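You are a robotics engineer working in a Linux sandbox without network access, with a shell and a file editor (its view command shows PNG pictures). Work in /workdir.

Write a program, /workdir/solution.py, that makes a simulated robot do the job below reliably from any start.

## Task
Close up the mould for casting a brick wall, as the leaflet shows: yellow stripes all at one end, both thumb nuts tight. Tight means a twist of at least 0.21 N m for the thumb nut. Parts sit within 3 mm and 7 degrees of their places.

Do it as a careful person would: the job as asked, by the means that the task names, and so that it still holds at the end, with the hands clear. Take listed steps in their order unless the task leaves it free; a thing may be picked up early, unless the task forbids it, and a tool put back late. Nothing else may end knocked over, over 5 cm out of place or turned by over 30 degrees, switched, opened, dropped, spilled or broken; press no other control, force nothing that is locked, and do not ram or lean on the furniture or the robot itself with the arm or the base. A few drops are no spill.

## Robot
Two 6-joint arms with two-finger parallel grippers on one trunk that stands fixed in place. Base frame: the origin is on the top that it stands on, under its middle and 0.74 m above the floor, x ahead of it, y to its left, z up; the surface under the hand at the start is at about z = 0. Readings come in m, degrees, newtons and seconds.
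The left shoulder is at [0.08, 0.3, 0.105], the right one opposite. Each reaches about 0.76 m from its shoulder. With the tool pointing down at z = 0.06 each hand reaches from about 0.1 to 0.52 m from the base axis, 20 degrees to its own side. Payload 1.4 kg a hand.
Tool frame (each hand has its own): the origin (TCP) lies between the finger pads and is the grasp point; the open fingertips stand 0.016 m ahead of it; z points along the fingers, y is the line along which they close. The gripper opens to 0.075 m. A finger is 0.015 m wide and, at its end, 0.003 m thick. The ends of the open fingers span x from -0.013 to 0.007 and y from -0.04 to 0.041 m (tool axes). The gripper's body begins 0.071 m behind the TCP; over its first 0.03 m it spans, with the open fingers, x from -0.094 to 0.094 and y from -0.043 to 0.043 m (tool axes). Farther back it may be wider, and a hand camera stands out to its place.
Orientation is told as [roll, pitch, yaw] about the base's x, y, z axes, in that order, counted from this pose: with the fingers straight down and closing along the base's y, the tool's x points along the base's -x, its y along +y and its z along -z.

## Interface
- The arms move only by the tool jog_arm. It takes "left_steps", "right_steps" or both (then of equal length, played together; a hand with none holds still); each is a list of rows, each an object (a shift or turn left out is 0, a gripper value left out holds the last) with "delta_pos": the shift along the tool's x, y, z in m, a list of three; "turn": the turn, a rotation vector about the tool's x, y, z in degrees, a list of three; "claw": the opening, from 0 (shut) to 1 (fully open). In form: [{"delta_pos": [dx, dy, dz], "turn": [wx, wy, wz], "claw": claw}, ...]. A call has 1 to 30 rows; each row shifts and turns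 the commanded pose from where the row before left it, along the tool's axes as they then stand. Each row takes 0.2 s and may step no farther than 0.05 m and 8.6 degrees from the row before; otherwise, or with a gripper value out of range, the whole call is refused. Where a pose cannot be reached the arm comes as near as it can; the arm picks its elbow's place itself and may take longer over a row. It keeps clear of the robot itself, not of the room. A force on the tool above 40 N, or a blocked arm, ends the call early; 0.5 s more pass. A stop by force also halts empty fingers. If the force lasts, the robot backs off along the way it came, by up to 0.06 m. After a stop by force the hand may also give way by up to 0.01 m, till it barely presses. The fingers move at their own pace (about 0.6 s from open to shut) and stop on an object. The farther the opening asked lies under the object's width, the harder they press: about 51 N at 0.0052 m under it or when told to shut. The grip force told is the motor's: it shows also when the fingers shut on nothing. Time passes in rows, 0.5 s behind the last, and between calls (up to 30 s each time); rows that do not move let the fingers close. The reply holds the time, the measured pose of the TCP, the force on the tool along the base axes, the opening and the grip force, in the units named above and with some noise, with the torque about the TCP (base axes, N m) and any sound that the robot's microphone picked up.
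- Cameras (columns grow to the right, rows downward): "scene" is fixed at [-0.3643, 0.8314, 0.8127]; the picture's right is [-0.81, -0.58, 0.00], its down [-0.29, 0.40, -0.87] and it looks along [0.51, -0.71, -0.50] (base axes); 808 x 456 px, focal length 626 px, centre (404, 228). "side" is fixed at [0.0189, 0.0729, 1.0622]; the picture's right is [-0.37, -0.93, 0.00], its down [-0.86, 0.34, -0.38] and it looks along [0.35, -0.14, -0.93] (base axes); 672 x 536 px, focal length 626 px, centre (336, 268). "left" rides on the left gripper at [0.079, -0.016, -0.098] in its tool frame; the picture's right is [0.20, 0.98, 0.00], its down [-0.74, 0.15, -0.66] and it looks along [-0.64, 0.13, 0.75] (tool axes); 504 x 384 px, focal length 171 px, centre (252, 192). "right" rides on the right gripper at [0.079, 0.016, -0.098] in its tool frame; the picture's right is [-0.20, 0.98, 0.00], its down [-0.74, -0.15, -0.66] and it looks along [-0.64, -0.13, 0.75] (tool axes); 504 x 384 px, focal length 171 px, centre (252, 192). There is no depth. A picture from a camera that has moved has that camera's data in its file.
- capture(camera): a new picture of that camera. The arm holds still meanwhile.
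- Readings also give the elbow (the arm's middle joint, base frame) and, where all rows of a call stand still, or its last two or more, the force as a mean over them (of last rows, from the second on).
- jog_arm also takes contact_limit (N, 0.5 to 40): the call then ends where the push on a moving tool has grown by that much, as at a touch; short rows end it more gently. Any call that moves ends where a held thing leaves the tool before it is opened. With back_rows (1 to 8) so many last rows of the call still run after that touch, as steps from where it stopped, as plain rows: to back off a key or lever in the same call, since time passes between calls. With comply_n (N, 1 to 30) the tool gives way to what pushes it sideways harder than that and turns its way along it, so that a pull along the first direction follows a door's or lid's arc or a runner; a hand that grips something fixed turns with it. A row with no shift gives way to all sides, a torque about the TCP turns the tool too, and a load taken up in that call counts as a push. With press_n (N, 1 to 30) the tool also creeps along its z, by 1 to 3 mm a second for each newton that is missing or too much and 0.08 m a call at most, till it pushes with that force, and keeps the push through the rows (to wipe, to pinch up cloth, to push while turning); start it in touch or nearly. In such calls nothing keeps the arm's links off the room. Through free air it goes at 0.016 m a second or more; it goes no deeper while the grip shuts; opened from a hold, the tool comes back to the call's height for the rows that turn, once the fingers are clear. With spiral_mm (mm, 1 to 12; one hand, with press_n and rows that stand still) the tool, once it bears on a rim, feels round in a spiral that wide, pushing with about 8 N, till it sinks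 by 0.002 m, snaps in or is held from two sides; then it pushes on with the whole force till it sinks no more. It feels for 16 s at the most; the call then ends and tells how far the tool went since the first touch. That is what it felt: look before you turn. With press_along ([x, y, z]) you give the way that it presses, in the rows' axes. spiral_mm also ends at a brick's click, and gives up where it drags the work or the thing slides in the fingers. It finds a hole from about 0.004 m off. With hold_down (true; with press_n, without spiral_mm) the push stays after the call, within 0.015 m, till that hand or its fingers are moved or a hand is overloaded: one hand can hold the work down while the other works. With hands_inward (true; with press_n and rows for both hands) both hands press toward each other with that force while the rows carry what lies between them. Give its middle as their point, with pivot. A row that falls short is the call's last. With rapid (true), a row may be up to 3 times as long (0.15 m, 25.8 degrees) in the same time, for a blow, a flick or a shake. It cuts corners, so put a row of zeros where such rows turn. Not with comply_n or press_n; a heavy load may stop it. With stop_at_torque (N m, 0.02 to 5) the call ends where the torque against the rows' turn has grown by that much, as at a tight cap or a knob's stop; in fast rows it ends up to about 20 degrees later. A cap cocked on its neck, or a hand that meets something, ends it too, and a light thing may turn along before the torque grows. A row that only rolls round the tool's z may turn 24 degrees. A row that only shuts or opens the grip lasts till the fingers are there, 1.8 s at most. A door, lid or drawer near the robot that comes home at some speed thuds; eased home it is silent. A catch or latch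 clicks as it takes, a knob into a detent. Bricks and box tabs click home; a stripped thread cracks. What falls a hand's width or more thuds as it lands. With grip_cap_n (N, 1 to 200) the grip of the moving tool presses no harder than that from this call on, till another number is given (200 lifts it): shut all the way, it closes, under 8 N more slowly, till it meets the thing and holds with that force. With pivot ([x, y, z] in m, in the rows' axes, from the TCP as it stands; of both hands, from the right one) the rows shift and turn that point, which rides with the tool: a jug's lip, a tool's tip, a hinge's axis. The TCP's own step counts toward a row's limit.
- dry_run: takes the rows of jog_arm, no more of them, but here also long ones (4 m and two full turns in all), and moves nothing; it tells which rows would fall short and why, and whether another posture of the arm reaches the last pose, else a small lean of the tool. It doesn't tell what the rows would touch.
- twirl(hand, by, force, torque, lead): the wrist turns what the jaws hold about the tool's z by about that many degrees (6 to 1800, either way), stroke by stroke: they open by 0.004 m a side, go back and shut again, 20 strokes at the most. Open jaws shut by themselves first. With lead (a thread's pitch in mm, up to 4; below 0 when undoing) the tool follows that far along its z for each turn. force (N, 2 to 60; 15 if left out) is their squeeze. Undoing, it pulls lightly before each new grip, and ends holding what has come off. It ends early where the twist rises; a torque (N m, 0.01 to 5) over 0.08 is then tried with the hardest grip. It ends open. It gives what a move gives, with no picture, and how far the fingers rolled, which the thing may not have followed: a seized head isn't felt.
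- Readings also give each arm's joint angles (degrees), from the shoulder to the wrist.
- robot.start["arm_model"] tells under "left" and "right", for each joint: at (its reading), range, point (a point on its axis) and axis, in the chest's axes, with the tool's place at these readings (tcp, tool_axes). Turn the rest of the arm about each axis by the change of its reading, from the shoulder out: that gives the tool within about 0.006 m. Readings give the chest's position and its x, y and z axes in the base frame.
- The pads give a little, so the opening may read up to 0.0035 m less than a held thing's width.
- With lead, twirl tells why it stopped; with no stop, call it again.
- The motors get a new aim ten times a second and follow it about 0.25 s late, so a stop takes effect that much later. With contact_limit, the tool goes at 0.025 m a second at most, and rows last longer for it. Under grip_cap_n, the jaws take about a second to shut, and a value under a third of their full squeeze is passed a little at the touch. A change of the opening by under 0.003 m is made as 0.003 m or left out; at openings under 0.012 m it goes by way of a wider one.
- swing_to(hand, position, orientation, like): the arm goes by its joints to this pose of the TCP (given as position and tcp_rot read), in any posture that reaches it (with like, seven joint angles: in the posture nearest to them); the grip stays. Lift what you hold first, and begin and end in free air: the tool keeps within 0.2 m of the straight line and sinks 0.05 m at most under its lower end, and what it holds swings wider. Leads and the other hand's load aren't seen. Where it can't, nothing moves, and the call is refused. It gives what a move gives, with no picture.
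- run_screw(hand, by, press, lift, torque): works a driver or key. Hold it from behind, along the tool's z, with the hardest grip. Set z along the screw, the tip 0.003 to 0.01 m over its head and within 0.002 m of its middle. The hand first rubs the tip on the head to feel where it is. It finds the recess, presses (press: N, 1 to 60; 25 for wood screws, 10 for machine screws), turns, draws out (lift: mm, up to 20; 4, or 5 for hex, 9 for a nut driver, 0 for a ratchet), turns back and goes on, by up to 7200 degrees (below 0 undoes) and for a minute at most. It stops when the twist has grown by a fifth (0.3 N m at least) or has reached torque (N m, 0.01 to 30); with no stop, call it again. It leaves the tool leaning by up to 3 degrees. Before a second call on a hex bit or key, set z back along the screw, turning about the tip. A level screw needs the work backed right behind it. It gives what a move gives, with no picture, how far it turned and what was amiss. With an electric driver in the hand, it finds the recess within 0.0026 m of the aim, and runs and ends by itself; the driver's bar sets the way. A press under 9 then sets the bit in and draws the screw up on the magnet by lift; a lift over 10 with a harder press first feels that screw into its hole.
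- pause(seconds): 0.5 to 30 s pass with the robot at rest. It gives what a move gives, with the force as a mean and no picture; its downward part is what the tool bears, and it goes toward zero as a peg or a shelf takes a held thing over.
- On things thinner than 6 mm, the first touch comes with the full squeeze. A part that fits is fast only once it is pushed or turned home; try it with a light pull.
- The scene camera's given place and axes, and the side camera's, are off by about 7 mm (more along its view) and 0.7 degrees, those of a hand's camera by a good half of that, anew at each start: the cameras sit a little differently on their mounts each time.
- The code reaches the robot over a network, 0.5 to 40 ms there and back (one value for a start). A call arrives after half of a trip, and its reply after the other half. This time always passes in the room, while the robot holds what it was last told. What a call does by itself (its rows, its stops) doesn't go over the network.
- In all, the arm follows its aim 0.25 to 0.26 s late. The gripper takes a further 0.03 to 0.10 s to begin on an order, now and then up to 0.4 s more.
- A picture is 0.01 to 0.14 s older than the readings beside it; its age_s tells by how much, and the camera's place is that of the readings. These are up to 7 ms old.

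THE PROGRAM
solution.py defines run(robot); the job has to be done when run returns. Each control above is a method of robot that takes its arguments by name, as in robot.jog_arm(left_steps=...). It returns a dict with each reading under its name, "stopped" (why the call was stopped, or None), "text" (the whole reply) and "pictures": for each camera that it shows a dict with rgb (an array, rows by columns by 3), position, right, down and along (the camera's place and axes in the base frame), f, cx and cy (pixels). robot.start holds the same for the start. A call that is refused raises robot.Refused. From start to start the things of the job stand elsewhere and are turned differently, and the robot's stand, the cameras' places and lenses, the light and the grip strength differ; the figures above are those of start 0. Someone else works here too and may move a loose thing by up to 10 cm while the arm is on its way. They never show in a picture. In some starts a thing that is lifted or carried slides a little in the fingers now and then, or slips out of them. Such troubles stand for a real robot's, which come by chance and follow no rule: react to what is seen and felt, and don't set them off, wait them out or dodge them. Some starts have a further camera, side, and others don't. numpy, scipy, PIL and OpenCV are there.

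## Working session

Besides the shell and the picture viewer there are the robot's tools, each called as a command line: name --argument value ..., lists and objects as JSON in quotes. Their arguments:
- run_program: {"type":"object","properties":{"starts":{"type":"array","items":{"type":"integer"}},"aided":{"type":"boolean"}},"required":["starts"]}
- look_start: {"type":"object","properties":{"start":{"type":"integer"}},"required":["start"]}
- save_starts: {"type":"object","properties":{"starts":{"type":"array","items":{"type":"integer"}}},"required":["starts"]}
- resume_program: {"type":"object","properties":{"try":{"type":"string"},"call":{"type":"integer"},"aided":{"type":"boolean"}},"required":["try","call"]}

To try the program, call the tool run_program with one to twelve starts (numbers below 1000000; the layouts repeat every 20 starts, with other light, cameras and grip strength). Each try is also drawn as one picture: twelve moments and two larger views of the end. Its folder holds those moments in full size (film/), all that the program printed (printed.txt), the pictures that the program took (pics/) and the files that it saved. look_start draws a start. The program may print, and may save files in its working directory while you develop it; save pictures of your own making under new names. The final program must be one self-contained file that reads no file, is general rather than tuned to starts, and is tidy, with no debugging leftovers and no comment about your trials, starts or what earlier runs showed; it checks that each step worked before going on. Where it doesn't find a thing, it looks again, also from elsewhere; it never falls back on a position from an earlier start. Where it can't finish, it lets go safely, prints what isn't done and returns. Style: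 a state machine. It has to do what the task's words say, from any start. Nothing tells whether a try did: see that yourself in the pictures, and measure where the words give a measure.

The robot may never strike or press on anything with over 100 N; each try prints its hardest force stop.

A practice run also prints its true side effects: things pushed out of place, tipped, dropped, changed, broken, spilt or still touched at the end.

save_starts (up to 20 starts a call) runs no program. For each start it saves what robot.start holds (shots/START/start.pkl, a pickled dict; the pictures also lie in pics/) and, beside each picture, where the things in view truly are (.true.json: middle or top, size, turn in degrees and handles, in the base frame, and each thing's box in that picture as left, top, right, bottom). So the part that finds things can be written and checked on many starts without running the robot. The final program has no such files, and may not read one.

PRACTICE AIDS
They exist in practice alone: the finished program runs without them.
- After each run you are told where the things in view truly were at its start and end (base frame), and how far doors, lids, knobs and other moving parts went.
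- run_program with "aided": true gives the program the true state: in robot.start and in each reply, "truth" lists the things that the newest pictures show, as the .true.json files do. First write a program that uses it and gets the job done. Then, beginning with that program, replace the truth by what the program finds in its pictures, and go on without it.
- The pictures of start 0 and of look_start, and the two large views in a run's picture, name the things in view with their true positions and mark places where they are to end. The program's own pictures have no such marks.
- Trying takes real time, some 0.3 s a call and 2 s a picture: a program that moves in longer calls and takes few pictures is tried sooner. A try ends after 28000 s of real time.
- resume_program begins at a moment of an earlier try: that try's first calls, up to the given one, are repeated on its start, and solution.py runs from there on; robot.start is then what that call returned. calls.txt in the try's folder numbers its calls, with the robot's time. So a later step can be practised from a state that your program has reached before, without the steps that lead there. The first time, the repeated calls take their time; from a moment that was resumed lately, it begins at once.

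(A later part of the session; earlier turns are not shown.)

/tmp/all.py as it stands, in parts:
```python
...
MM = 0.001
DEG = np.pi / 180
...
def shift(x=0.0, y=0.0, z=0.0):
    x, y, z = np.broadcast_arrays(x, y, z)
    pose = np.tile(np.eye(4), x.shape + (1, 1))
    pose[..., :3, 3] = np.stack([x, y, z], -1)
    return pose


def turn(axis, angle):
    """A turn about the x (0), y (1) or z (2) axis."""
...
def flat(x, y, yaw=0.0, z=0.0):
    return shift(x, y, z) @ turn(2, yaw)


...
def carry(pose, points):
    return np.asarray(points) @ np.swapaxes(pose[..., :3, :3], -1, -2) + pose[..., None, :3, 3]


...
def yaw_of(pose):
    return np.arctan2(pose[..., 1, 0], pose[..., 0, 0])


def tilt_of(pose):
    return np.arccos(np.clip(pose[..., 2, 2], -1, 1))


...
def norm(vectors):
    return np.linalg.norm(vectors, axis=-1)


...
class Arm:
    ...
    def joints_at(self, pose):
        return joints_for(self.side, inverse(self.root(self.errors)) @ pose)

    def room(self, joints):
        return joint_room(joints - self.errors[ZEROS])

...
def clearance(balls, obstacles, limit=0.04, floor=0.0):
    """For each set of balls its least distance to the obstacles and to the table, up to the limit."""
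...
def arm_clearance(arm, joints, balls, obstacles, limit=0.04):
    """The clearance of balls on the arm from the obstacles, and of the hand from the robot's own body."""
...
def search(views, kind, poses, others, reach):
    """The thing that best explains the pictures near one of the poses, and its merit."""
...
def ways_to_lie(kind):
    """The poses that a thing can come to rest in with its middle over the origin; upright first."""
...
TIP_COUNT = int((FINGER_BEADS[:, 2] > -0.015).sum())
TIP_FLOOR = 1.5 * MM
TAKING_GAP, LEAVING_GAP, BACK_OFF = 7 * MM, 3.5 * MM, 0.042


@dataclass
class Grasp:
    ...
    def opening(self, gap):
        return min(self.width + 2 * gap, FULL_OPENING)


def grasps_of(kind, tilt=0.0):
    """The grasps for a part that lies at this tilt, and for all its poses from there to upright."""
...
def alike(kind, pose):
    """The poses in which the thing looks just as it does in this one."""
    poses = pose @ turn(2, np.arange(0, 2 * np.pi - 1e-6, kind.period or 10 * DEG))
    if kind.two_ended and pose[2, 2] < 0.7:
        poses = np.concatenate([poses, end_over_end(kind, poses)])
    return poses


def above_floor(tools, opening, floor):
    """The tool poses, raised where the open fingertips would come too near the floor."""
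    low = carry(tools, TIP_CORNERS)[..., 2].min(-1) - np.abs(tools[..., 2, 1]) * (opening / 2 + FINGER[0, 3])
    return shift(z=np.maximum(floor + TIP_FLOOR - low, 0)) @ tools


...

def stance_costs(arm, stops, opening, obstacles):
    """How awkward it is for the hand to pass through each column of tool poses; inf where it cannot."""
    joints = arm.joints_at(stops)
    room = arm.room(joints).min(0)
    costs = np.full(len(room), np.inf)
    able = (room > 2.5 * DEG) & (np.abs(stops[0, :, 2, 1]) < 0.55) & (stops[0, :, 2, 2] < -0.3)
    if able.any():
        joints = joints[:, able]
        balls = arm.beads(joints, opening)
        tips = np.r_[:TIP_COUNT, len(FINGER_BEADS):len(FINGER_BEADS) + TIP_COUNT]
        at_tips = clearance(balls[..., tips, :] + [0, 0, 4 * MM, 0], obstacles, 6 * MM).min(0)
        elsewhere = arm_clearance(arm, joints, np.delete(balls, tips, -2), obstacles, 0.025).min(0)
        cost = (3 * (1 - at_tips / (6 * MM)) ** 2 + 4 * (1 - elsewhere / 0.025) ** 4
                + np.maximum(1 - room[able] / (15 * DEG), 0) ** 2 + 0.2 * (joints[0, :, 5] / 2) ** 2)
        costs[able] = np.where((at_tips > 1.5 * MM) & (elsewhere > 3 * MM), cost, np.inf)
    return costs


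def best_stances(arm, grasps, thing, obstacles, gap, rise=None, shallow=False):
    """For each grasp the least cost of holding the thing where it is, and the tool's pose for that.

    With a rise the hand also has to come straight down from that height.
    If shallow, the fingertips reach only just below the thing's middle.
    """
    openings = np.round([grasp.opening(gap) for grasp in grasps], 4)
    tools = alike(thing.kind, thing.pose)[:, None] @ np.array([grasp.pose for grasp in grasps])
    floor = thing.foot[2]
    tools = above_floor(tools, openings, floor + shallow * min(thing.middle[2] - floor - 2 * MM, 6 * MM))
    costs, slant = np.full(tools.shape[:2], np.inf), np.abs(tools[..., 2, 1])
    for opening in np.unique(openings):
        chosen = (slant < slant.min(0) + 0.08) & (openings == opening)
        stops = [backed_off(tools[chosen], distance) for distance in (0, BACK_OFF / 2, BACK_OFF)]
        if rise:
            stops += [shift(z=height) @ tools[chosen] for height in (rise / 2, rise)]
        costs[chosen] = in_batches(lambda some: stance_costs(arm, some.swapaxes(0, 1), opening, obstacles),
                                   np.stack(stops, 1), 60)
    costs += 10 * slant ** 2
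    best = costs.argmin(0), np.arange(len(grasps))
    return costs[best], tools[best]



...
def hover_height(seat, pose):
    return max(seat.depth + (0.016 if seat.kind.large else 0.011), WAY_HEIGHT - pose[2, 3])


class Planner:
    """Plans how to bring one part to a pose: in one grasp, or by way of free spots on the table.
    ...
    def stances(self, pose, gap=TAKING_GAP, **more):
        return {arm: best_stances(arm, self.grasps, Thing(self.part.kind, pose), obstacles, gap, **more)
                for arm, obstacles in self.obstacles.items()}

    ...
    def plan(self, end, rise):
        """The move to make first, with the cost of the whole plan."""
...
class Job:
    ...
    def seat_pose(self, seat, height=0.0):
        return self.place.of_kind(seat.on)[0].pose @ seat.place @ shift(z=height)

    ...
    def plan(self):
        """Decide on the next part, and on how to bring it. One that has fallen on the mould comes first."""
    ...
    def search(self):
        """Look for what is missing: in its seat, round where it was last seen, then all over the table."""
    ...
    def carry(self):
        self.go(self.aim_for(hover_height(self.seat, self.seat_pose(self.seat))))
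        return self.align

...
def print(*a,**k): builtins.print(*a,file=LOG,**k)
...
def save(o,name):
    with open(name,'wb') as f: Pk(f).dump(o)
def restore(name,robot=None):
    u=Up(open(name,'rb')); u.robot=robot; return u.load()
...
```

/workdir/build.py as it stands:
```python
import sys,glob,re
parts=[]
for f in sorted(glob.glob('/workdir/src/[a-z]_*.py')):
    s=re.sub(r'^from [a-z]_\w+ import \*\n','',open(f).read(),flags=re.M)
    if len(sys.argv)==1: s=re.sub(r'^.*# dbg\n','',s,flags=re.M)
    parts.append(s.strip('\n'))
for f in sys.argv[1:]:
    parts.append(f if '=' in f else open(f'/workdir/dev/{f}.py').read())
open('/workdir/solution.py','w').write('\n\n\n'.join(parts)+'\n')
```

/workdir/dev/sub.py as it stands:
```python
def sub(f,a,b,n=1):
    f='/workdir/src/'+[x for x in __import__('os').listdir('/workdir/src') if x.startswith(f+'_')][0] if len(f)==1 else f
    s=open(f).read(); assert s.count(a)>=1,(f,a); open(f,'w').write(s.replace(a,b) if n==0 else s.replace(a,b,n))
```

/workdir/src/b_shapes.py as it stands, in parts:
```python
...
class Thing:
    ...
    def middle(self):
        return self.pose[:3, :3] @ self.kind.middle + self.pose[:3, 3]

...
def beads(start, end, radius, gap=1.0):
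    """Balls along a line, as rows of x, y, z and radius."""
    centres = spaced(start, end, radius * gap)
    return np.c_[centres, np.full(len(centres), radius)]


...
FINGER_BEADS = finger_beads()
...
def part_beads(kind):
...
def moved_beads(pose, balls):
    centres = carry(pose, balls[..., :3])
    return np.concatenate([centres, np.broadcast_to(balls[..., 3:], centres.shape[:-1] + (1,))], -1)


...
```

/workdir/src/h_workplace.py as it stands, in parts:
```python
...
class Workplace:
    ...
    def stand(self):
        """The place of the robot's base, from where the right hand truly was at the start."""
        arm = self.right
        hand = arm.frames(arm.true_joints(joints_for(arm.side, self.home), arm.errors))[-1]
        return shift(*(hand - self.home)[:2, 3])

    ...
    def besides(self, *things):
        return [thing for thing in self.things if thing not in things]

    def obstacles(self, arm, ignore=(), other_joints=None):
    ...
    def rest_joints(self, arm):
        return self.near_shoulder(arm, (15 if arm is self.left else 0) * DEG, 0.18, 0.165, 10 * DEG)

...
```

```bash
cd /workdir && python3 - <<'E'
exec(open('/workdir/dev/sub.py').read())
sub('g',"TAKING_GAP, LEAVING_GAP, BACK_OFF = 7 * MM, 3.5 * MM, 0.042\n","TAKING_GAP, LEAVING_GAP, BACK_OFF = 7 * MM, 3.5 * MM, 0.042\nWRIST_GIVE = 10 * DEG\n")
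sub('g','''def stance_costs(arm''','''def given_way(tools):
    """The tool poses while pressing down: the soft wrist lets a leaning hand sink flatter."""
    return tools @ turn(1, WRIST_GIVE * tools[..., 2, 0])


def stance_costs(arm''')
sub('g',"With a rise the hand also has to come straight down from that height.","With a rise the hand also has to come straight down from that height, and to press.")
sub('g',"stops += [shift(z=height) @ tools[chosen] for height in (rise / 2, rise)]","stops += [shift(z=height) @ tools[chosen] for height in (rise / 2, rise)] + [given_way(tools[chosen])]")
E
cat > dev/mc2.py <<'E'
exec(open('/workdir/dev/ck.py').read())
import time,builtins,copy
rng=np.random.default_rng(int(sys.argv[1])); T0=time.time(); L=[]
for d in sorted(glob.glob('/workdir/runs/02[789]_*')+glob.glob('/workdir/runs/036_*')):
    lines=open(d+'/log.txt').read().split('\n')
    for a,b in zip(lines,lines[1:]):
        m=re.match(r'\[(\d+) \d+s\] plan',a)
        if m and re.search(sys.argv[3],b): L.append((d,int(m[1])))
print(len(L))
while time.time()-T0<float(sys.argv[2]):
    d,n=L[rng.integers(len(L))]
    try: job=restore(f'{d}/ck/{n}.pkl')[0]
    except Exception as e: continue
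    pl=job.place; seat=job.seat
    if not job.move or job.move.part not in job.loose or job.move.part.kind.large or job.move.part.kind is not seat.kind: continue
    part=job.move.part; k=part.kind; ways=ways_to_lie(k); obs=pl.obstacles(pl.right,[part],pl.rest_joints(pl.left))
    if len(ways)<2: continue
    for _ in range(100):
        w=rng.integers(1,len(ways)); pose=flat(*(part.middle[:2]+rng.normal(0,.045,2)),rng.uniform(0,7))@ways[w]
        if clearance(moved_beads(pose,part_beads(k)),obs,.01,-1)>0: break
    at=(inverse(pl.stand)@pose)[:2,3]; out=[]
    for give in (0,10):
        WRIST_GIVE=give*DEG; part.pose=pose; chain=[]; pl.random=np.random.default_rng(1); t=time.time()
        for step in range(4):
            end=job.seat_pose(seat); mv=Planner(pl,part).plan(end,hover_height(seat,end))
            chain.append(f'{mv.arm.side[0]}{mv.cost:.0f}')
            if not np.isfinite(mv.cost) or mv.spot is None: break
            part.pose=mv.spot
        ok=np.isfinite(mv.cost) and mv.spot is None
        WRIST_GIVE=10*DEG; cam=carry(given_way(mv.leaving),[[.088,0,-.107]])[0,2]-.022 if ok else 0
        out.append(('ok ' if ok else 'BAD')+' '+' '.join(chain)+(f' lean {180-tilt_of(mv.leaving)/DEG:.0f} cam {cam*1000:.0f}' if ok else '')+f' {time.time()-t:.0f}s')
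    print(d[-3:],k.name[:6],w,(at*1000).round(),' | '.join(out),flush=True)
E
export OMP_NUM_THREADS=1 OPENBLAS_NUM_THREADS=1
(python3 dev/mc2.py 1 400 'cup|riser' > /tmp/m1.txt 2>&1 &) ; python3 dev/mc2.py 2 400 'core|nut|collar' > /tmp/m2.txt 2>&1; sleep 30; cat /tmp/m1.txt /tmp/m2.txt | cut -c1-130
```

```text
30
Traceback (most recent call last):
  File "/workdir/dev/mc2.py", line 16, in <module>
    part=job.move.part; k=part.kind; ways=ways_to_lie(k); obs=pl.obstacles(pl.right,[part],pl.rest_joints(pl.left))
                                                              ~~~~~~~~~~~~^^^^^^^^^^^^^^^^^^^^^^^^^^^^^^^^^^^^^^^^^
  File "/tmp/all.py", line 1577, in obstacles
    balls = np.vstack([other.beads(joints, other.width)[2 * len(FINGER_BEADS)::2], tip]) + [0, 0, 0, self.berth]
                                                                                                     ^^^^^^^^^^
AttributeError: 'Workplace' object has no attribute 'berth'
103
207 window 1 [  66.00 -179.00] ok  r22 r11 r0 lean 15 cam 95 4s | ok  r22 r11 r0 lean 15 cam 95 4s
Traceback (most recent call last):
  File "/workdir/dev/mc2.py", line 16, in <module>
    part=job.move.part; k=part.kind; ways=ways_to_lie(k); obs=pl.obstacles(pl.right,[part],pl.rest_joints(pl.left))
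                                                              ~~~~~~~~~~~~^^^^^^^^^^^^^^^^^^^^^^^^^^^^^^^^^^^^^^^^^
  File "/tmp/all.py", line 1577, in obstacles
    balls = np.vstack([other.beads(joints, other.width)[2 * len(FINGER_BEADS)::2], tip]) + [0, 0, 0, self.berth]
                                                                                                     ^^^^^^^^^^
AttributeError: 'Workplace' object has no attribute 'berth'
```

```bash
cd /workdir && sed -i 's/pl=job.place; seat=job.seat/pl=job.place; seat=job.seat; pl.berth=0.02/' dev/mc2.py
export OMP_NUM_THREADS=1 OPENBLAS_NUM_THREADS=1
python3 dev/mc2.py 1 400 'cup|riser' > /tmp/m1.txt 2>&1 & python3 dev/mc2.py 2 400 'core|nut|collar' > /tmp/m2.txt 2>&1; wait; wc -l /tmp/m1.txt /tmp/m2.txt; cat /tmp/m1.txt | sed 's/\.00//g; s/  */ /g' | cut -c1-130 | head -60; echo; python3 - <<'E'
import re
for f in ('/tmp/m2.txt',):
    L=[l for l in open(f) if '|' in l]
    same=0
    for l in L:
        a,b=l.split(']')[1].split('|'); g=lambda s:re.sub(r' \d+s','',s).strip()
        if g(a)==g(b) and 'BAD' not in a: same+=1
        else: print(re.sub(r' +',' ',l.replace('.00','')).strip())
    print(same,len(L))
E
```

```text
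  23 /tmp/m1.txt
  31 /tmp/m2.txt
  54 total
30
133 air ri 2 [ 427 -265] ok r45 l18 l8 r0 lean 0 cam 165 21s | ok r45 l18 l8 r0 lean 0 cam 165 20s
131 air ri 1 [ 518 -327] ok r3 lean 45 cam 192 1s | ok r3 lean 45 cam 192 1s
134 pourin 2 [ 207 -262] ok r40 r6 lean 60 cam 11 13s | ok r40 r7 lean 60 cam 11 13s
207 air ri 1 [ 510 -409] ok r16 l5 lean 52 cam 185 6s | ok r17 l5 lean 52 cam 185 6s
209 pourin 1 [ 453 -503] ok r2 lean 30 cam 197 1s | ok r2 lean 30 cam 197 1s
127 air ri 2 [ 310 -187] ok r34 r13 r4 lean 45 cam 192 17s | ok r37 r16 r7 lean 45 cam 192 18s
135 pourin 2 [ 177 -305] ok r70 l43 r14 r1 lean 22 cam 194 34s | ok r70 l43 r14 r1 lean 22 cam 194 35s
135 air ri 1 [ 338 -232] ok r16 r4 lean 45 cam 192 5s | ok r16 r4 lean 45 cam 192 5s
207 air ri 1 [ 309 -225] ok r18 l4 lean 38 cam 195 7s | ok r20 l4 lean 38 cam 195 7s
207 pourin 1 [315 1] ok r2 lean 30 cam 197 1s | ok r2 lean 30 cam 197 1s
130 air ri 2 [ 256 -452] ok r39 l7 lean 68 cam 164 13s | ok r39 l13 l4 lean 45 cam 192 17s
130 pourin 1 [ 310 -349] ok r2 lean 22 cam 194 1s | ok r2 lean 22 cam 194 1s
207 pourin 2 [302 -38] ok l40 r6 lean 52 cam 186 15s | ok l40 r8 r1 lean 22 cam 194 16s
131 pourin 1 [ 357 -213] ok r1 lean 22 cam 194 1s | ok r1 lean 22 cam 194 1s
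207 pourin 2 [226 -39] ok l40 r6 lean 52 cam 186 15s | ok l40 r8 r1 lean 22 cam 194 17s
207 air ri 1 [ 443 -358] ok r19 l4 lean 45 cam 192 8s | ok r19 l4 lean 45 cam 192 8s
209 air ri 1 [ 134 -372] ok r6 lean 60 cam 10 1s | ok r8 lean 60 cam 10 2s
135 air ri 1 [ 250 -259] ok r20 r4 lean 45 cam 192 7s | ok r20 r4 lean 45 cam 192 8s
134 pourin 2 [ 234 -233] ok r41 r6 lean 60 cam 11 17s | ok r41 r7 lean 60 cam 11 16s
207 air ri 1 [ 513 -385] BAD rinf 1s | BAD rinf 1s
132 air ri 1 [ 79 -133] ok r20 l4 lean 45 cam 192 8s | ok r20 l4 lean 45 cam 192 9s
127 air ri 2 [ 337 -274] ok r36 r13 r4 lean 45 cam 192 21s | ok r39 r16 r7 lean 45 cam 192 22s

207 collar 1 [ 421 -233] ok r13 lean 53 cam 176 4s | ok r17 r9 r1 lean 15 cam 178 8s
131 thumb 1 [ 111 -446] BAD rinf 1s | BAD rinf 1s
130 thumb 2 [ 374 -216] ok r37 r12 lean 68 cam -6 15s | ok r37 r12 lean 60 cam 14 15s
132 thumb 1 [ 296 -182] ok r9 lean 45 cam 194 3s | ok r9 r2 lean 37 cam 197 3s
134 vent c 1 [ 434 -250] BAD rinf 1s | BAD rinf 1s
25 30
```

```bash
cd /workdir && python3 - <<'E'
import glob,re
for d in sorted(glob.glob('runs/0[23]*')):
    try: L=open(d+'/log.txt').read().split('\n')
    except: continue
    lean=0; head=''; prev=''
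    for l in L:
        m=re.match(r'== (.*) lean (\d+)',l)
        if m: lean=int(m[2]); head=m[1]
        if l.strip().startswith('spiral') and lean>=22:
            f=lambda s:re.sub(r' +',' ',s).replace('[ ','[').strip()
            print(d[5:8],d[14:],head[:18],lean,'|',f(prev)[:60],'|',f(l)[:70])
        if l.strip().startswith(('first','down')): prev=l
E
```

```text
029 134 door core left 2.9 30 | first [-0.6 2.0 7.8 1.2 0.4 -0.2] [-2.6 2.7 3.9] | spiral [1.8 2.0 1.3 1.7 1.3 0.1] [-2.4 0.9 5.5]
030 153 thumb nut right 3. 45 | first [-0.5 0.5 19.0 0.3 1.0 -0.0] [-11.3 -10.9 13.7] | spiral [5.3 -14.1 9.7 7.6 8.1 -0.0] [-2.7 -1.9 4.6]
030 153 thumb nut right 4. 45 | first [-0.9 0.6 19.0 0.3 1.1 0.0] [-7.6 -6.7 10.7] | spiral [1.4 -0.9 10.1 2.0 2.3 0.0] [-0.9 -1.2 3.6]
030 153 thumb nut right 4. 45 | down [0.1 -0.0 9.5 0.4 0.6 0.0] [-16.3 -14.1 16.0] | spiral [3.8 -6.7 9.5 0.9 2.2 -0.0] [-1.4 -0.9 4.0]
030 153 pouring cup right  22 | down [-5.0 0.2 6.1 0.3 1.7 0.0] [-0.5 -2.1 6.7] | spiral [-5.9 0.3 5.5 1.2 2.5 -0.0] [0.1 -0.9 6.0]
030 155 pouring cup right  22 | down [-2.5 1.2 6.7 0.7 0.8 -0.0] [5.5 -4.6 14.5] | spiral [-2.5 0.4 -0.6 4.0 4.3 -0.0] [1.0 -1.7 5.8]
033 161 window core right  30 | first [0.2 -0.1 6.6 0.1 0.0 -0.0] [1.6 -0.2 9.1] | spiral [-6.4 -16.8 7.3 2.3 -0.3 0.1] [0.7 -1.3 5.7]
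033 161 window core right  30 | first [-0.8 -0.4 6.6 -0.3 0.4 0.2] [-0.6 -2.2 10.7] | spiral [-2.5 0.7 -0.4 -1.3 2.3 0.3] [-0.4 -1.2 5.6]
033 177 window core right  22 | first [0.4 0.9 6.2 0.1 -0.2 -0.1] [-0.7 0.5 8.0] | spiral [1.2 2.4 -0.2 0.3 -0.0 -0.2] [-0.8 -0.7 5.5]
033 177 window core right  22 | first [-0.9 -0.3 5.7 0.3 0.2 0.0] [0.8 -0.9 9.2] | spiral [-1.8 -1.1 -0.2 0.4 0.2 0.2] [-0.1 -0.5 5.2]
036 209 pouring cup right  68 | down [-3.4 -2.1 7.9 -1.1 1.1 0.0] [1.4 0.9 2.2] | spiral [-7.4 -1.5 7.6 -1.9 4.7 0.0] [-0.9 -1.1 5.4]
```

```bash
cd /workdir && sed -i 's/^WRIST_GIVE = 10 \* DEG/WRIST_GIVE = 15 * DEG/' src/g_grasps.py && sed -i 's/for give in (0,10)/for give in (0,15)/; s/WRIST_GIVE=10\*DEG; cam/WRIST_GIVE=15*DEG; cam/' dev/mc2.py
export OMP_NUM_THREADS=1 OPENBLAS_NUM_THREADS=1
timeout 570 python3 dev/mc2.py 3 520 'cup|riser' > /tmp/m1.txt 2>&1 & timeout 570 python3 dev/mc2.py 4 520 'core|nut|collar' > /tmp/m2.txt 2>&1; wait; cat > dev/mc2r.py <<'E'
import re
for f in ('/tmp/m1.txt','/tmp/m2.txt'):
    L=[l for l in open(f) if '|' in l]
    same=0
    for l in L:
        a,b=l.split(']')[1].split('|'); g=lambda s:re.sub(r'(?<=[rl])\d+','',re.sub(r' \d+s','',s)).strip()
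        if g(a)==g(b) and 'BAD' not in a and int(re.search(r'cam (-?\d+)',b)[1])>20: same+=1
        else: print(re.sub(r' +',' ',l.replace('.00','')).strip())
    print(same,len(L))
E
python3 dev/mc2r.py
```

```text
207 air ri 1 [ 477 -246] ok r3 lean 45 cam 190 1s | ok r8 r0 lean 7 cam 149 3s
135 pourin 2 [ 284 -308] ok r40 r10 lean 60 cam 1 16s | ok r40 r11 r2 lean 30 cam 197 18s
131 air ri 1 [ 464 -277] ok r7 lean 68 cam -19 1s | ok r13 r4 lean 45 cam 190 6s
134 air ri 1 [ 342 -195] ok r16 l4 lean 45 cam 190 8s | ok r18 r8 r0 lean 0 cam 165 10s
132 air ri 2 [ 249 -290] ok r39 l13 l5 lean 45 cam 190 21s | ok r42 l17 l8 r0 lean 8 cam 149 25s
134 air ri 2 [ 363 -197] ok l38 l15 l5 lean 53 cam 181 22s | ok r37 l15 l4 lean 45 cam 190 22s
130 air ri 2 [ 212 -380] ok r36 r18 r6 lean 67 cam -19 20s | ok r44 l17 l8 r0 lean 8 cam 149 23s
131 air ri 2 [ 511 -246] ok r33 r6 lean 60 cam 170 20s | ok r33 l17 l8 r0 lean 8 cam 149 31s
209 pourin 2 [ 365 -474] ok r40 r6 lean 68 cam -18 15s | ok r40 r12 r3 lean 53 cam 22 20s
209 pourin 1 [ 530 -522] BAD rinf 1s | BAD rinf 1s
127 air ri 2 [ 308 -235] ok l33 r12 r4 lean 45 cam 190 19s | ok l37 r16 r8 r0 lean 8 cam 149 25s
135 air ri 1 [ 157 -244] BAD rinf 1s | BAD rinf 1s
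209 pourin 2 [ 472 -466] ok r40 r6 lean 68 cam -18 14s | ok r40 r12 r3 lean 53 cam 22 19s
8 21
135 window 1 [ 126 -266] BAD rinf 1s | BAD rinf 1s
209 door c 1 [345 24] ok l18 l9 r2 lean 7 cam 140 5s | ok l18 l9 r2 lean 8 cam 111 5s
130 thumb 2 [ 326 -405] ok r37 r12 lean 68 cam -16 18s | ok r37 r12 r0 lean 15 cam 133 19s
133 window 1 [ -55 -270] BAD rinf 1s | BAD rinf 1s
134 vent c 1 [ 389 -247] BAD rinf 1s | BAD rinf 1s
131 thumb 1 [ 230 -340] ok r11 lean 60 cam 4 4s | ok r11 r0 lean 8 cam 151 5s
135 collar 1 [ 500 -448] BAD rinf 1s | BAD rinf 1s
135 window 1 [ 141 -306] BAD rinf 1s | BAD rinf 1s
133 window 1 [ 5 -204] BAD rinf 1s | BAD rinf 1s
126 vent c 1 [ 239 -193] BAD rinf 1s | BAD rinf 1s
130 thumb 2 [ 409 -154] ok r39 r12 lean 68 cam -16 17s | ok r39 r12 r0 lean 15 cam 133 18s
43 54
```

```bash
cd /workdir && cat > dev/mc3.py <<'E'
exec(open('/workdir/dev/ck.py').read())
import time,builtins,copy
rng=np.random.default_rng(int(sys.argv[1])); T0=time.time(); L=[]
for d in sorted(glob.glob('/workdir/runs/02[789]_*')+glob.glob('/workdir/runs/03[36]_*')):
    lines=open(d+'/log.txt').read().split('\n')
    for a,b in zip(lines,lines[1:]):
        m=re.match(r'\[(\d+) \d+s\] plan',a)
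        if m and re.search('cup|riser|core|nut|collar',b): L.append((d,int(m[1])))
N=bad=0
while time.time()-T0<float(sys.argv[2]):
    d,n=L[rng.integers(len(L))]
    try: job=restore(f'{d}/ck/{n}.pkl')[0]
    except Exception as e: continue
    pl=job.place; seat=job.seat; pl.berth=.02
    if not job.move or job.move.part not in job.loose or job.move.part.kind.large or job.move.part.kind is not seat.kind: continue
    part=job.move.part; k=part.kind; ways=ways_to_lie(k); obs=pl.obstacles(pl.right,[part],pl.rest_joints(pl.left)); mid=part.middle.copy()
    for rep in range(4):
        for _ in range(100):
            w=rng.integers(len(ways)); pose=flat(*(mid[:2]+rng.normal(0,.045,2)),rng.uniform(0,7))@ways[w]
            if clearance(moved_beads(pose,part_beads(k)),obs,.01,-1)>0: break
        part.pose=pose; P=Planner(pl,part); N+=1
        for gap,sh in ((TAKING_GAP,False),(LEAVING_GAP,True),(LEAVING_GAP,False)):
            least=min(c.min() for c,_ in P.stances(pose,gap,shallow=sh).values())
            if np.isfinite(least): break
        else:
            bad+=1; at=(inverse(pl.stand)@pose)[:2,3]
            near=sorted((round(1000*float(norm(carry(t.pose,np.vstack([part_beads(t.kind)[:,:3]]))[:,None]-moved_beads(pose,part_beads(k))[None,:,:3]).min())),t.kind.name) for t in pl.besides(part))[:2]
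            print(d[-3:],n,k.name[:6],w,(at*1000).round(),'gap',round(1000*float(clearance(moved_beads(pose,part_beads(k)),obs,.05,-1))),near,'foot',round(1000*norm((part.middle-pl.right.shoulder)[:2])),flush=True)
            save(job,f'/workdir/dev/mc/bad_{sys.argv[1]}_{bad}.pkl')
print(bad,N)
E
export OMP_NUM_THREADS=1 OPENBLAS_NUM_THREADS=1
timeout 400 python3 dev/mc3.py 5 200 > /tmp/m1.txt 2>&1 & timeout 400 python3 dev/mc3.py 6 200 > /tmp/m2.txt 2>&1; wait; cat /tmp/m1.txt /tmp/m2.txt | sed 's/\.00//g; s/  */ /g' | cut -c1-130 | head -70
```

```text
131 296 thumb 1 [ 136 -307] gap 6 [(133, 'thumb nut'), (184, 'air riser')] foot 62
168 426 window 1 [589 148] gap 34 [(106, 'leaflet'), (116, 'upper mould half')] foot 684
132 250 door c 0 [620 182] gap 50 [(143, 'leaflet'), (143, 'upper mould half')] foot 744
132 250 door c 2 [560 120] gap 8 [(84, 'leaflet'), (105, 'upper mould half')] foot 662
127 173 vent c 1 [-15 -65] gap 2 [(170, 'base'), (195, 'lower mould half')] foot 247
173 365 collar 1 [ 46 -418] gap 4 [(120, 'thumb nut'), (132, 'pouring cup')] foot 122
176 848 pourin 1 [ 97 -155] gap 8 [(56, 'base'), (72, 'lower mould half')] foot 133
135 492 collar 0 [ 528 -442] gap 25 [(100, 'leaflet'), (141, 'rack')] foot 473
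132 250 door c 0 [602 110] gap 6 [(80, 'leaflet'), (128, 'upper mould half')] foot 685
173 280 door c 2 [ 33 -56] gap 4 [(174, 'base'), (207, 'lower mould half')] foot 237
168 694 collar 0 [ 529 -454] gap 16 [(103, 'rack'), (117, 'thumb nut')] foot 477
135 363 window 1 [ 143 -350] gap 22 [(118, 'thumb nut'), (130, 'pouring cup')] foot 80
130 219 window 0 [471 -69] gap 4 [(11, 'clamp plate'), (19, 'plate rests')] foot 481
133 353 thumb 1 [ 230 -553] gap 10 [(35, 'air riser'), (89, 'rack')] foot 312
135 492 collar 0 [ 539 -437] gap 29 [(96, 'leaflet'), (152, 'rack')] foot 482
135 492 collar 0 [ 544 -415] gap 25 [(79, 'leaflet'), (157, 'rack')] foot 481
176 526 thumb 1 [ 459 -440] gap 31 [(130, 'rack'), (168, 'leaflet')] foot 421
135 363 window 0 [ 131 -307] gap 6 [(96, 'air riser'), (116, 'pouring cup')] foot 55
135 363 window 0 [ 136 -363] gap 29 [(111, 'thumb nut'), (125, 'pouring cup')] foot 86
135 363 window 1 [ 136 -321] gap 21 [(101, 'air riser'), (102, 'pouring cup')] foot 75
207 289 window 1 [ 126 -280] gap 12 [(36, 'base'), (57, 'lower mould half')] foot 93
134 360 thumb 1 [ 132 -343] gap 27 [(88, 'pouring cup'), (151, 'base')] foot 82
127 335 thumb 1 [ 167 -414] gap 50 [(104, 'thumb nut'), (105, 'base')] foot 155
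135 363 window 1 [ 113 -257] gap 11 [(68, 'base'), (83, 'air riser')] foot 71
135 363 window 1 [ 126 -331] gap 13 [(98, 'air riser'), (109, 'pouring cup')] foot 66
130 625 thumb 1 [ 337 -197] gap 1 [(9, 'base'), (30, 'clamp plate')] foot 305
131 296 thumb 1 [ 126 -365] gap 12 [(174, 'air riser'), (179, 'thumb nut')] foot 84
173 772 pourin 0 [ 115 -369] gap 5 [(66, 'base'), (81, 'clamp plate')] foot 90
173 280 door c 2 [ 133 -250] gap 12 [(59, 'base'), (76, 'lower mould half')] foot 85
207 560 thumb 0 [ 309 -459] gap 7 [(63, 'rack'), (159, 'base')] foot 303
179 265 window 0 [ 504 -424] gap 1 [(9, 'air riser'), (39, 'plate rests')] foot 461
168 731 thumb 1 [ 155 -363] gap 41 [(181, 'base'), (184, 'air riser')] foot 93
173 196 window 1 [ 3 -183] gap 5 [(63, 'door core'), (164, 'base')] foot 124
173 196 window 0 [ 12 -188] gap 3 [(70, 'door core'), (171, 'base')] foot 120
173 196 window 0 [ 64 -176] gap 10 [(55, 'door core'), (121, 'base')] foot 122
173 717 air ri 0 [ 167 -567] gap 8 [(154, 'rack'), (161, 'pouring cup')] foot 290
173 717 air ri 1 [ 322 -573] gap 6 [(51, 'rack'), (218, 'pouring cup')] foot 384
173 717 air ri 1 [ 224 -545] gap 13 [(96, 'rack'), (147, 'pouring cup')] foot 297
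130 517 collar 1 [ 429 -441] gap 14 [(25, 'rack'), (128, 'thumb nut')] foot 398
133 108 window 0 [ -1 -216] gap 14 [(103, 'door core'), (183, 'base')] foot 101
209 439 thumb 0 [ 589 -418] gap 15 [(99, 'leaflet'), (109, 'pouring cup')] foot 530
176 792 air ri 1 [ -48 -398] gap 38 [(272, 'base'), (289, 'clamp plate')] foot 148
176 792 air ri 1 [ -22 -323] gap 29 [(222, 'base'), (240, 'clamp plate')] foot 108
135 492 collar 0 [ 527 -426] gap 14 [(87, 'leaflet'), (139, 'rack')] foot 468
135 492 collar 1 [ 402 -484] gap 3 [(14, 'rack'), (104, 'thumb nut')] foot 371
134 392 thumb 1 [ 198 -450] gap 19 [(145, 'thumb nut'), (169, 'pouring cup')] foot 191
209 850 pourin 1 [ 504 -495] gap 28 [(51, 'rack'), (202, 'leaflet')] foot 457
178 773 pourin 1 [ 608 -429] gap 41 [(112, 'leaflet'), (158, 'rack')] foot 546
134 360 thumb 1 [ 275 -460] gap 6 [(105, 'thumb nut'), (133, 'rack')] foot 266
134 360 thumb 1 [ 137 -354] gap 30 [(96, 'pouring cup'), (156, 'thumb nut')] foot 92
135 363 window 0 [ 137 -353] gap 27 [(113, 'thumb nut'), (121, 'pouring cup')] foot 79
179 660 thumb 1 [ 329 -648] gap 17 [(90, 'rack'), (199, 'thumb nut')] foot 433
130 199 vent c 1 [372 230] gap 2 [(33, 'upper mould half'), (252, 'clamp plate')] foot 632
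134 336 collar 1 [ 569 -421] gap 49 [(143, 'rack'), (153, 'leaflet')] foot 518
130 940 air ri 1 [ 211 -426] gap 18 [(83, 'pouring cup'), (200, 'rack')] foot 211
130 940 air ri 0 [ 230 -474] gap 1 [(118, 'pouring cup'), (191, 'rack')] foot 248
56 1072
176 485 thumb 0 [ 481 -458] gap 7 [(149, 'rack'), (186, 'leaflet')] foot 442
173 717 air ri 2 [ 295 -575] gap 0 [(68, 'rack'), (203, 'pouring cup')] foot 363
127 608 air ri 1 [ 547 -346] gap 11 [(84, 'leaflet'), (171, 'rack')] foot 518
179 265 window 1 [ 439 -467] gap 3 [(9, 'clamp plate'), (23, 'rack')] foot 412
132 1057 pourin 1 [ 228 -403] gap 50 [(185, 'rack'), (215, 'base')] foot 185
168 426 window 0 [617 136] gap 38 [(103, 'leaflet'), (133, 'upper mould half')] foot 697
130 940 air ri 2 [ 198 -465] gap 10 [(119, 'pouring cup'), (219, 'rack')] foot 219
135 492 collar 0 [ 533 -382] gap 13 [(59, 'leaflet'), (133, 'plate rests')] foot 464
178 277 door c 1 [563 207] gap 24 [(119, 'upper mould half'), (208, 'leaflet')] foot 703
173 224 vent c 1 [ 480 -300] gap 2 [(57, 'leaflet'), (95, 'air riser')] foot 426
164 1078 pourin 1 [ 404 -254] gap 6 [(19, 'rack'), (39, 'plate rests')] foot 355
126 248 window 1 [ 223 -154] gap 0 [(7, 'base'), (24, 'air riser')] foot 209
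135 101 window 0 [ 119 -334] gap 2 [(123, 'air riser'), (133, 'pouring cup')] foot 54
```

```bash
cd /workdir && sed -n 1,37p src/e_planning.py; grep -n "def obstacles" -B3 -A22 src/h_workplace.py; grep -n "WALL\|GUARDED\|UPPER_ARM_SHAPE\|STAND\b" src/*.py | head -30; tail -n1 /tmp/m2.txt
```

```text
from d_arm import *


# ---------------------------------------------------------------------------
# Finding free ways and places to look from.
# ---------------------------------------------------------------------------

WAY_MARGIN, WAY_HEIGHT = 0.016, 0.042
LINK_COUNT = sum(len(balls) for balls in LINK_BEADS.values())
JOINT_COST = np.array([1.0, 1.0, 1.0, 0.5, 0.5, 0.25])


def clearance(balls, obstacles, limit=0.04, floor=0.0):
    """For each set of balls its least distance to the obstacles and to the table, up to the limit."""
    sets = balls.reshape(-1, *balls.shape[-2:])
    least = np.minimum((sets[..., 2] - sets[..., 3]).min(1) - floor, limit)
    for first in range(0, sets.shape[1], 32):
        centres, radii = sets[:, first:first + 32, :3], sets[:, first:first + 32, 3]
        middle = centres.mean(1)
        reach = (norm(centres - middle[:, None]) + radii).max(1)
        for obstacle in obstacles:
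            near = np.flatnonzero(obstacle.distance(middle) - reach < least)
            if len(near):
                least[near] = np.minimum(least[near], (obstacle.distance(centres[near]) - radii[near]).min(1))
    return least.reshape(balls.shape[:-2])


def arm_clearance(arm, joints, balls, obstacles, limit=0.04):
    """The clearance of balls on the arm from the obstacles, and of the hand from the robot's own body."""
    true, told = arm.frames(joints), link_frames(arm.side, arm.told_joints(joints))
    hand = moved_beads(inverse(true[-1]), balls[..., :-LINK_COUNT, :])
    own = [clearance(moved_beads(inverse(frames[1]) @ frames[-1], hand), UPPER_ARM_SHAPE, limit, -1)
           for frames in (true, told)]
    own.append(clearance(moved_beads(told[-1], hand), GUARDED_STAND, limit, -1))
    return np.min([*own, clearance(balls, obstacles, limit)], 0)


52-    def besides(self, *things):
53-        return [thing for thing in self.things if thing not in things]
54-
55:    def obstacles(self, arm, ignore=(), other_joints=None):
56-        other = self.other(arm)
57-        joints = other.joints if other_joints is None else other_joints
58-        tip = np.r_[other.frames(joints)[-1][:3, 3], 0.025]
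59-        balls = np.vstack([other.beads(joints, other.width)[2 * len(FINGER_BEADS)::2], tip]) + [0, 0, 0, self.berth]
60-        found = [column(x, y, z - radius, z + radius, radius) for x, y, z, radius in balls]
61-        found += [obstacle for thing in self.besides(*ignore) for obstacle in obstacles_of(thing)]
62-        if not self.of_kind(LEAFLET):
63-            found.append(ANY_LEAFLET)
64-        if self.mould_lost or not self.of_kind(BASE):
65-            found.append(ANY_PART)
66-        return ROOM + robot_stand(self.stand, 0.074, 0.012) + found
67-
68-    def travel(self, arm, goal):
69-        """Move the arm to these joint angles by a free way; false if there is none.
70-
71-        Where the robot balks, the arm goes back to the last corner and from then on gives the other a wider berth.
72-        """
73-        way = free_way(arm, goal, self.obstacles(arm), self.random)
74-        if way is None or arm.follow(way):
75-            return way is not None
76-        detours = norm(way[:-1] - arm.joints) + norm(way[1:] - arm.joints) - norm(np.diff(way, axis=0))
77-        arm.follow([arm.joints, way[detours.argmin()]])
src/b_shapes.py:291:GUARDED_STAND = robot_stand(np.eye(4), 0.08, 0.055)
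src/b_shapes.py:293:UPPER_ARM_SHAPE = [column(-0.005, 0, -0.04, UPPER_ARM, 0.036)]
src/e_planning.py:32:    own = [clearance(moved_beads(inverse(frames[1]) @ frames[-1], hand), UPPER_ARM_SHAPE, limit, -1)
src/e_planning.py:34:    own.append(clearance(moved_beads(told[-1], hand), GUARDED_STAND, limit, -1))
44 1092
```

```bash
cd /workdir && sed -n 232,295p src/b_shapes.py; cat > dev/why.py <<'E'
exec(open('/workdir/dev/ck.py').read())
for name in sys.argv[1:]:
    job=restore(f'/workdir/dev/mc/bad_{name}.pkl'); pl=job.place; part=job.move.part; arm=pl.right
    obs=pl.obstacles(arm,[part],pl.rest_joints(pl.left)); G=grasps_of(part.kind,tilt_of(part.pose))
    tools=(alike(part.kind,part.pose)[:,None]@np.array([g.pose for g in G])); op=np.array([g.opening(LEAVING_GAP) for g in G])
    tools=above_floor(tools,op,0); sl=np.abs(tools[...,2,1]); ok=(sl<sl.min(0)+.08)&(sl<.55)&(tools[...,2,2]<-.3)
    T=tools[ok]; J=arm.joints_at(T); room=arm.room(J)
    print(name,part.kind.name,part.middle*1000,'tilt',tilt_of(part.pose)/DEG,'n',len(T),'reach',(room>2.5*DEG).sum(),'stand',pl.stand[:3,3]*1000,yaw_of(pl.stand)/DEG)
    J=J[room>2.5*DEG]; B=arm.beads(J,.045); tips=np.r_[:TIP_COUNT,len(FINGER_BEADS):len(FINGER_BEADS)+TIP_COUNT]; B=np.delete(B,tips,-2)
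    if len(J):
        C=np.array([clearance(B,[o],.05,-1) for o in obs]); own=arm_clearance(arm,J,B,[],.05)
        best=np.argsort(-np.minimum(C.min(0),own))[:4]
        for b in best: print('   ',J[b]/DEG,'obst',C[:,b].argmin(),round(C[:,b].min()*1000),'own',round(own[b]*1000))
E
export OMP_NUM_THREADS=1; python3 dev/why.py 5_23 6_5 5_17 5_46 5_49 2>&1 | sed 's/\.00//g; s/  */ /g'
```

```text
def hand_screens(opening):
    """What the hand hides from its own camera, as solids in the tool's frame."""
    solids = [block(110, 112, -200, -69, -42)]
    for sign in (-1, 1):
        slices = [oblong(front - back, thickness, z, (front + back) / 2, sign * (opening / MM + thickness) / 2)
                  for z, back, front, thickness in FINGER[:5] / MM + [0, 0, 0, 1]]
        slices.append(slices[-1] - UP * 0.013)
        solids += [Solid(low, high) for high, low in zip(slices, slices[1:])]
    return solids


@dataclass(eq=False)
class Obstacle:
    """A box whose upright edges are rounded; half is its half size without the rounding."""
    pose: np.ndarray
    half: np.ndarray
    rounding: float = 0.0

    def distance(self, points):
        outside = np.abs((points - self.pose[:3, 3]) @ self.pose[:3, :3]) - self.half
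        across = norm(np.maximum(outside[..., :2], 0)) - self.rounding
        return np.hypot(np.maximum(across, 0), np.maximum(outside[..., 2], 0))


def box(low, high, pose=np.eye(4)):
    low, high = np.array(low), np.array(high)
    return Obstacle(pose @ shift(*(low + high) / 2), (high - low) / 2)


def column(x, y, bottom, top, radius, pose=np.eye(4)):
    return Obstacle(pose @ shift(x, y, (bottom + top) / 2), UP * (top - bottom) / 2, radius)


def obstacles_of(thing):
    if thing.kind is LEAFLET:
        return [box([-0.003, -0.213, 0], [0.03, 0.213, 0.303], thing.pose @ LEAFLET_LEAN)]
    return [Obstacle(thing.pose @ shift(*solid.middle), solid.half * (UP if solid.round else 1),
                     solid.half[0] * solid.round) for solid in thing.kind.screens]


# The pole between the arms leans back from its foot.
POLE = shift(z=0.08) @ turn(1, -17.7 * DEG)
STAND_BEADS = np.vstack(
    [beads([0, 0, 0], [0, 0, 0.08], 0.045), moved_beads(POLE, beads([0, 0, 0], [0, 0, 0.5], 0.028))]
    + [beads([x, y, 0], [x, y, 0.2], 0.055) for x, y, _ in SHOULDER.values()]
    + [beads([x, y - 0.07, -0.02], [x, y + 0.07, -0.02], 0.042, 0.5) for x, y, _ in SHOULDER.values()])


def robot_stand(stand, foot_width, foot_height):
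    obstacles = [column(0, 0, 0, 0.05, 0.052, stand), column(0, 0, 0, 0.12, 0.04, stand),
                 column(0, 0, 0, 0.8, 0.028, stand @ POLE)]
    for x, y, _ in SHOULDER.values():
        obstacles += [box([x - foot_width / 2, y - 0.104, 0], [x + foot_width / 2, y + 0.104, foot_height], stand),
                      column(x, y, 0, 0.14, 0.055, stand)]
    return obstacles


# What the robot itself keeps its hands out of, going by its own readings.
GUARDED_STAND = robot_stand(np.eye(4), 0.08, 0.055)
UPPER_ARM_BEADS = beads([0, 0, 0], [0, 0, UPPER_ARM], 0.042, 0.5)
UPPER_ARM_SHAPE = [column(-0.005, 0, -0.04, UPPER_ARM, 0.036)]


5_23 thumb nut [ -22.91 -595.16 14.75] tilt 90.0 n 64 reach 34 stand [-183.87 -184.98 0] 0.0
 [-16.60 -18.31 146.15 56.09 99.94 -71.27] obst 0 2 own 31
 [-24.25 -19.66 145.05 61.49 119.97 102.49] obst 66 0 own 27
 [ -7.88 -11.25 145.44 56.06 108.06 -61.31] obst 66 -2 own 27
 [-35.63 -23.40 145.55 58.18 110.67 89.37] obst 0 -7 own 22
6_5 pouring cup [ -21.83 -580.11 11.11] tilt 67.99999999999999 n 34 reach 13 stand [-234.44 -184.28 0] 0.0
 [-29.71 -6.61 135.02 52.27 90.68 -5.98] obst 0 -3 own 4
 [-29.17 1.37 129.52 57.26 91.38 -5.31] obst 0 -12 own 21
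 [-30.41 -14.88 140.56 47.53 89.81 -6.71] obst 10 -12 own -11
 [-28.76 9.11 124.10 62.43 91.95 -4.68] obst 0 -19 own 29
5_17 thumb nut [ 330.25 -621.99 14.75] tilt 90.0 n 64 reach 18 stand [-135.49 -185.20 0] 0.0
 [-12.95 51.43 55.68 79.19 95.27 -41.59] obst 0 1 own 32
 [ -7.32 16.57 120.13 8.77 128.34 41.11] obst 45 12 own 0
 [-10.72 18.99 111.32 22.17 119.89 42.63] obst 0 -3 own 25
 [-14.92 44.10 66.92 69.66 90.30 -43.83] obst 0 -7 own 35
5_46 thumb nut [ -44.56 -632.76 14.75] tilt 90.0 n 64 reach 43 stand [-235.58 -184.30 0] 0.0
 [ -2.08 -7.87 154 44.51 128.98 -74.74] obst 0 21 own 3
 [-16.38 -20.64 151.61 46.92 140.15 86.10] obst 0 12 own 0
 [ -9.71 -16.16 152.83 46.63 120.02 -85.17] obst 0 -4 own 21
 [-26.22 -24.31 149.78 45.15 129.25 73.99] obst 0 -7 own 25
5_49 thumb nut [ 47.27 -644.41 14.75] tilt 90.0 n 64 reach 32 stand [-235.58 -184.30 0] 0.0
 [-13.41 -5.39 141.19 32.22 138.92 73.09] obst 43 -7 own 0
 [ -3.44 3.25 143.43 33.34 130 -91.37] obst 43 -11 own 3
 [-19.99 -6.34 137.81 35.10 128.04 67.43] obst 0 -12 own 25
 [ 0.85 10.07 144.46 30.21 139.83 -84.98] obst 43 -15 own -16
```

```bash
cd /workdir && python3 build.py && awk 'length>120' solution.py | wc -l && python3 -c "import solution; print('ok')" && diff dev/final_040.py solution.py; cp solution.py dev/final_042.py
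```

```text
0
ok
1415a1416
> WRIST_GIVE = 15 * DEG
1466a1468,1472
> def given_way(tools):
>     """The tool poses while pressing down: the soft wrist lets a leaning hand sink flatter."""
>     return tools @ turn(1, WRIST_GIVE * tools[..., 2, 0])
> 
> 
1488c1494
<     With a rise the hand also has to come straight down from that height.
---
>     With a rise the hand also has to come straight down from that height, and to press.
1500c1506
<             stops += [shift(z=height) @ tools[chosen] for height in (rise / 2, rise)]
---
>             stops += [shift(z=height) @ tools[chosen] for height in (rise / 2, rise)] + [given_way(tools[chosen])]
```

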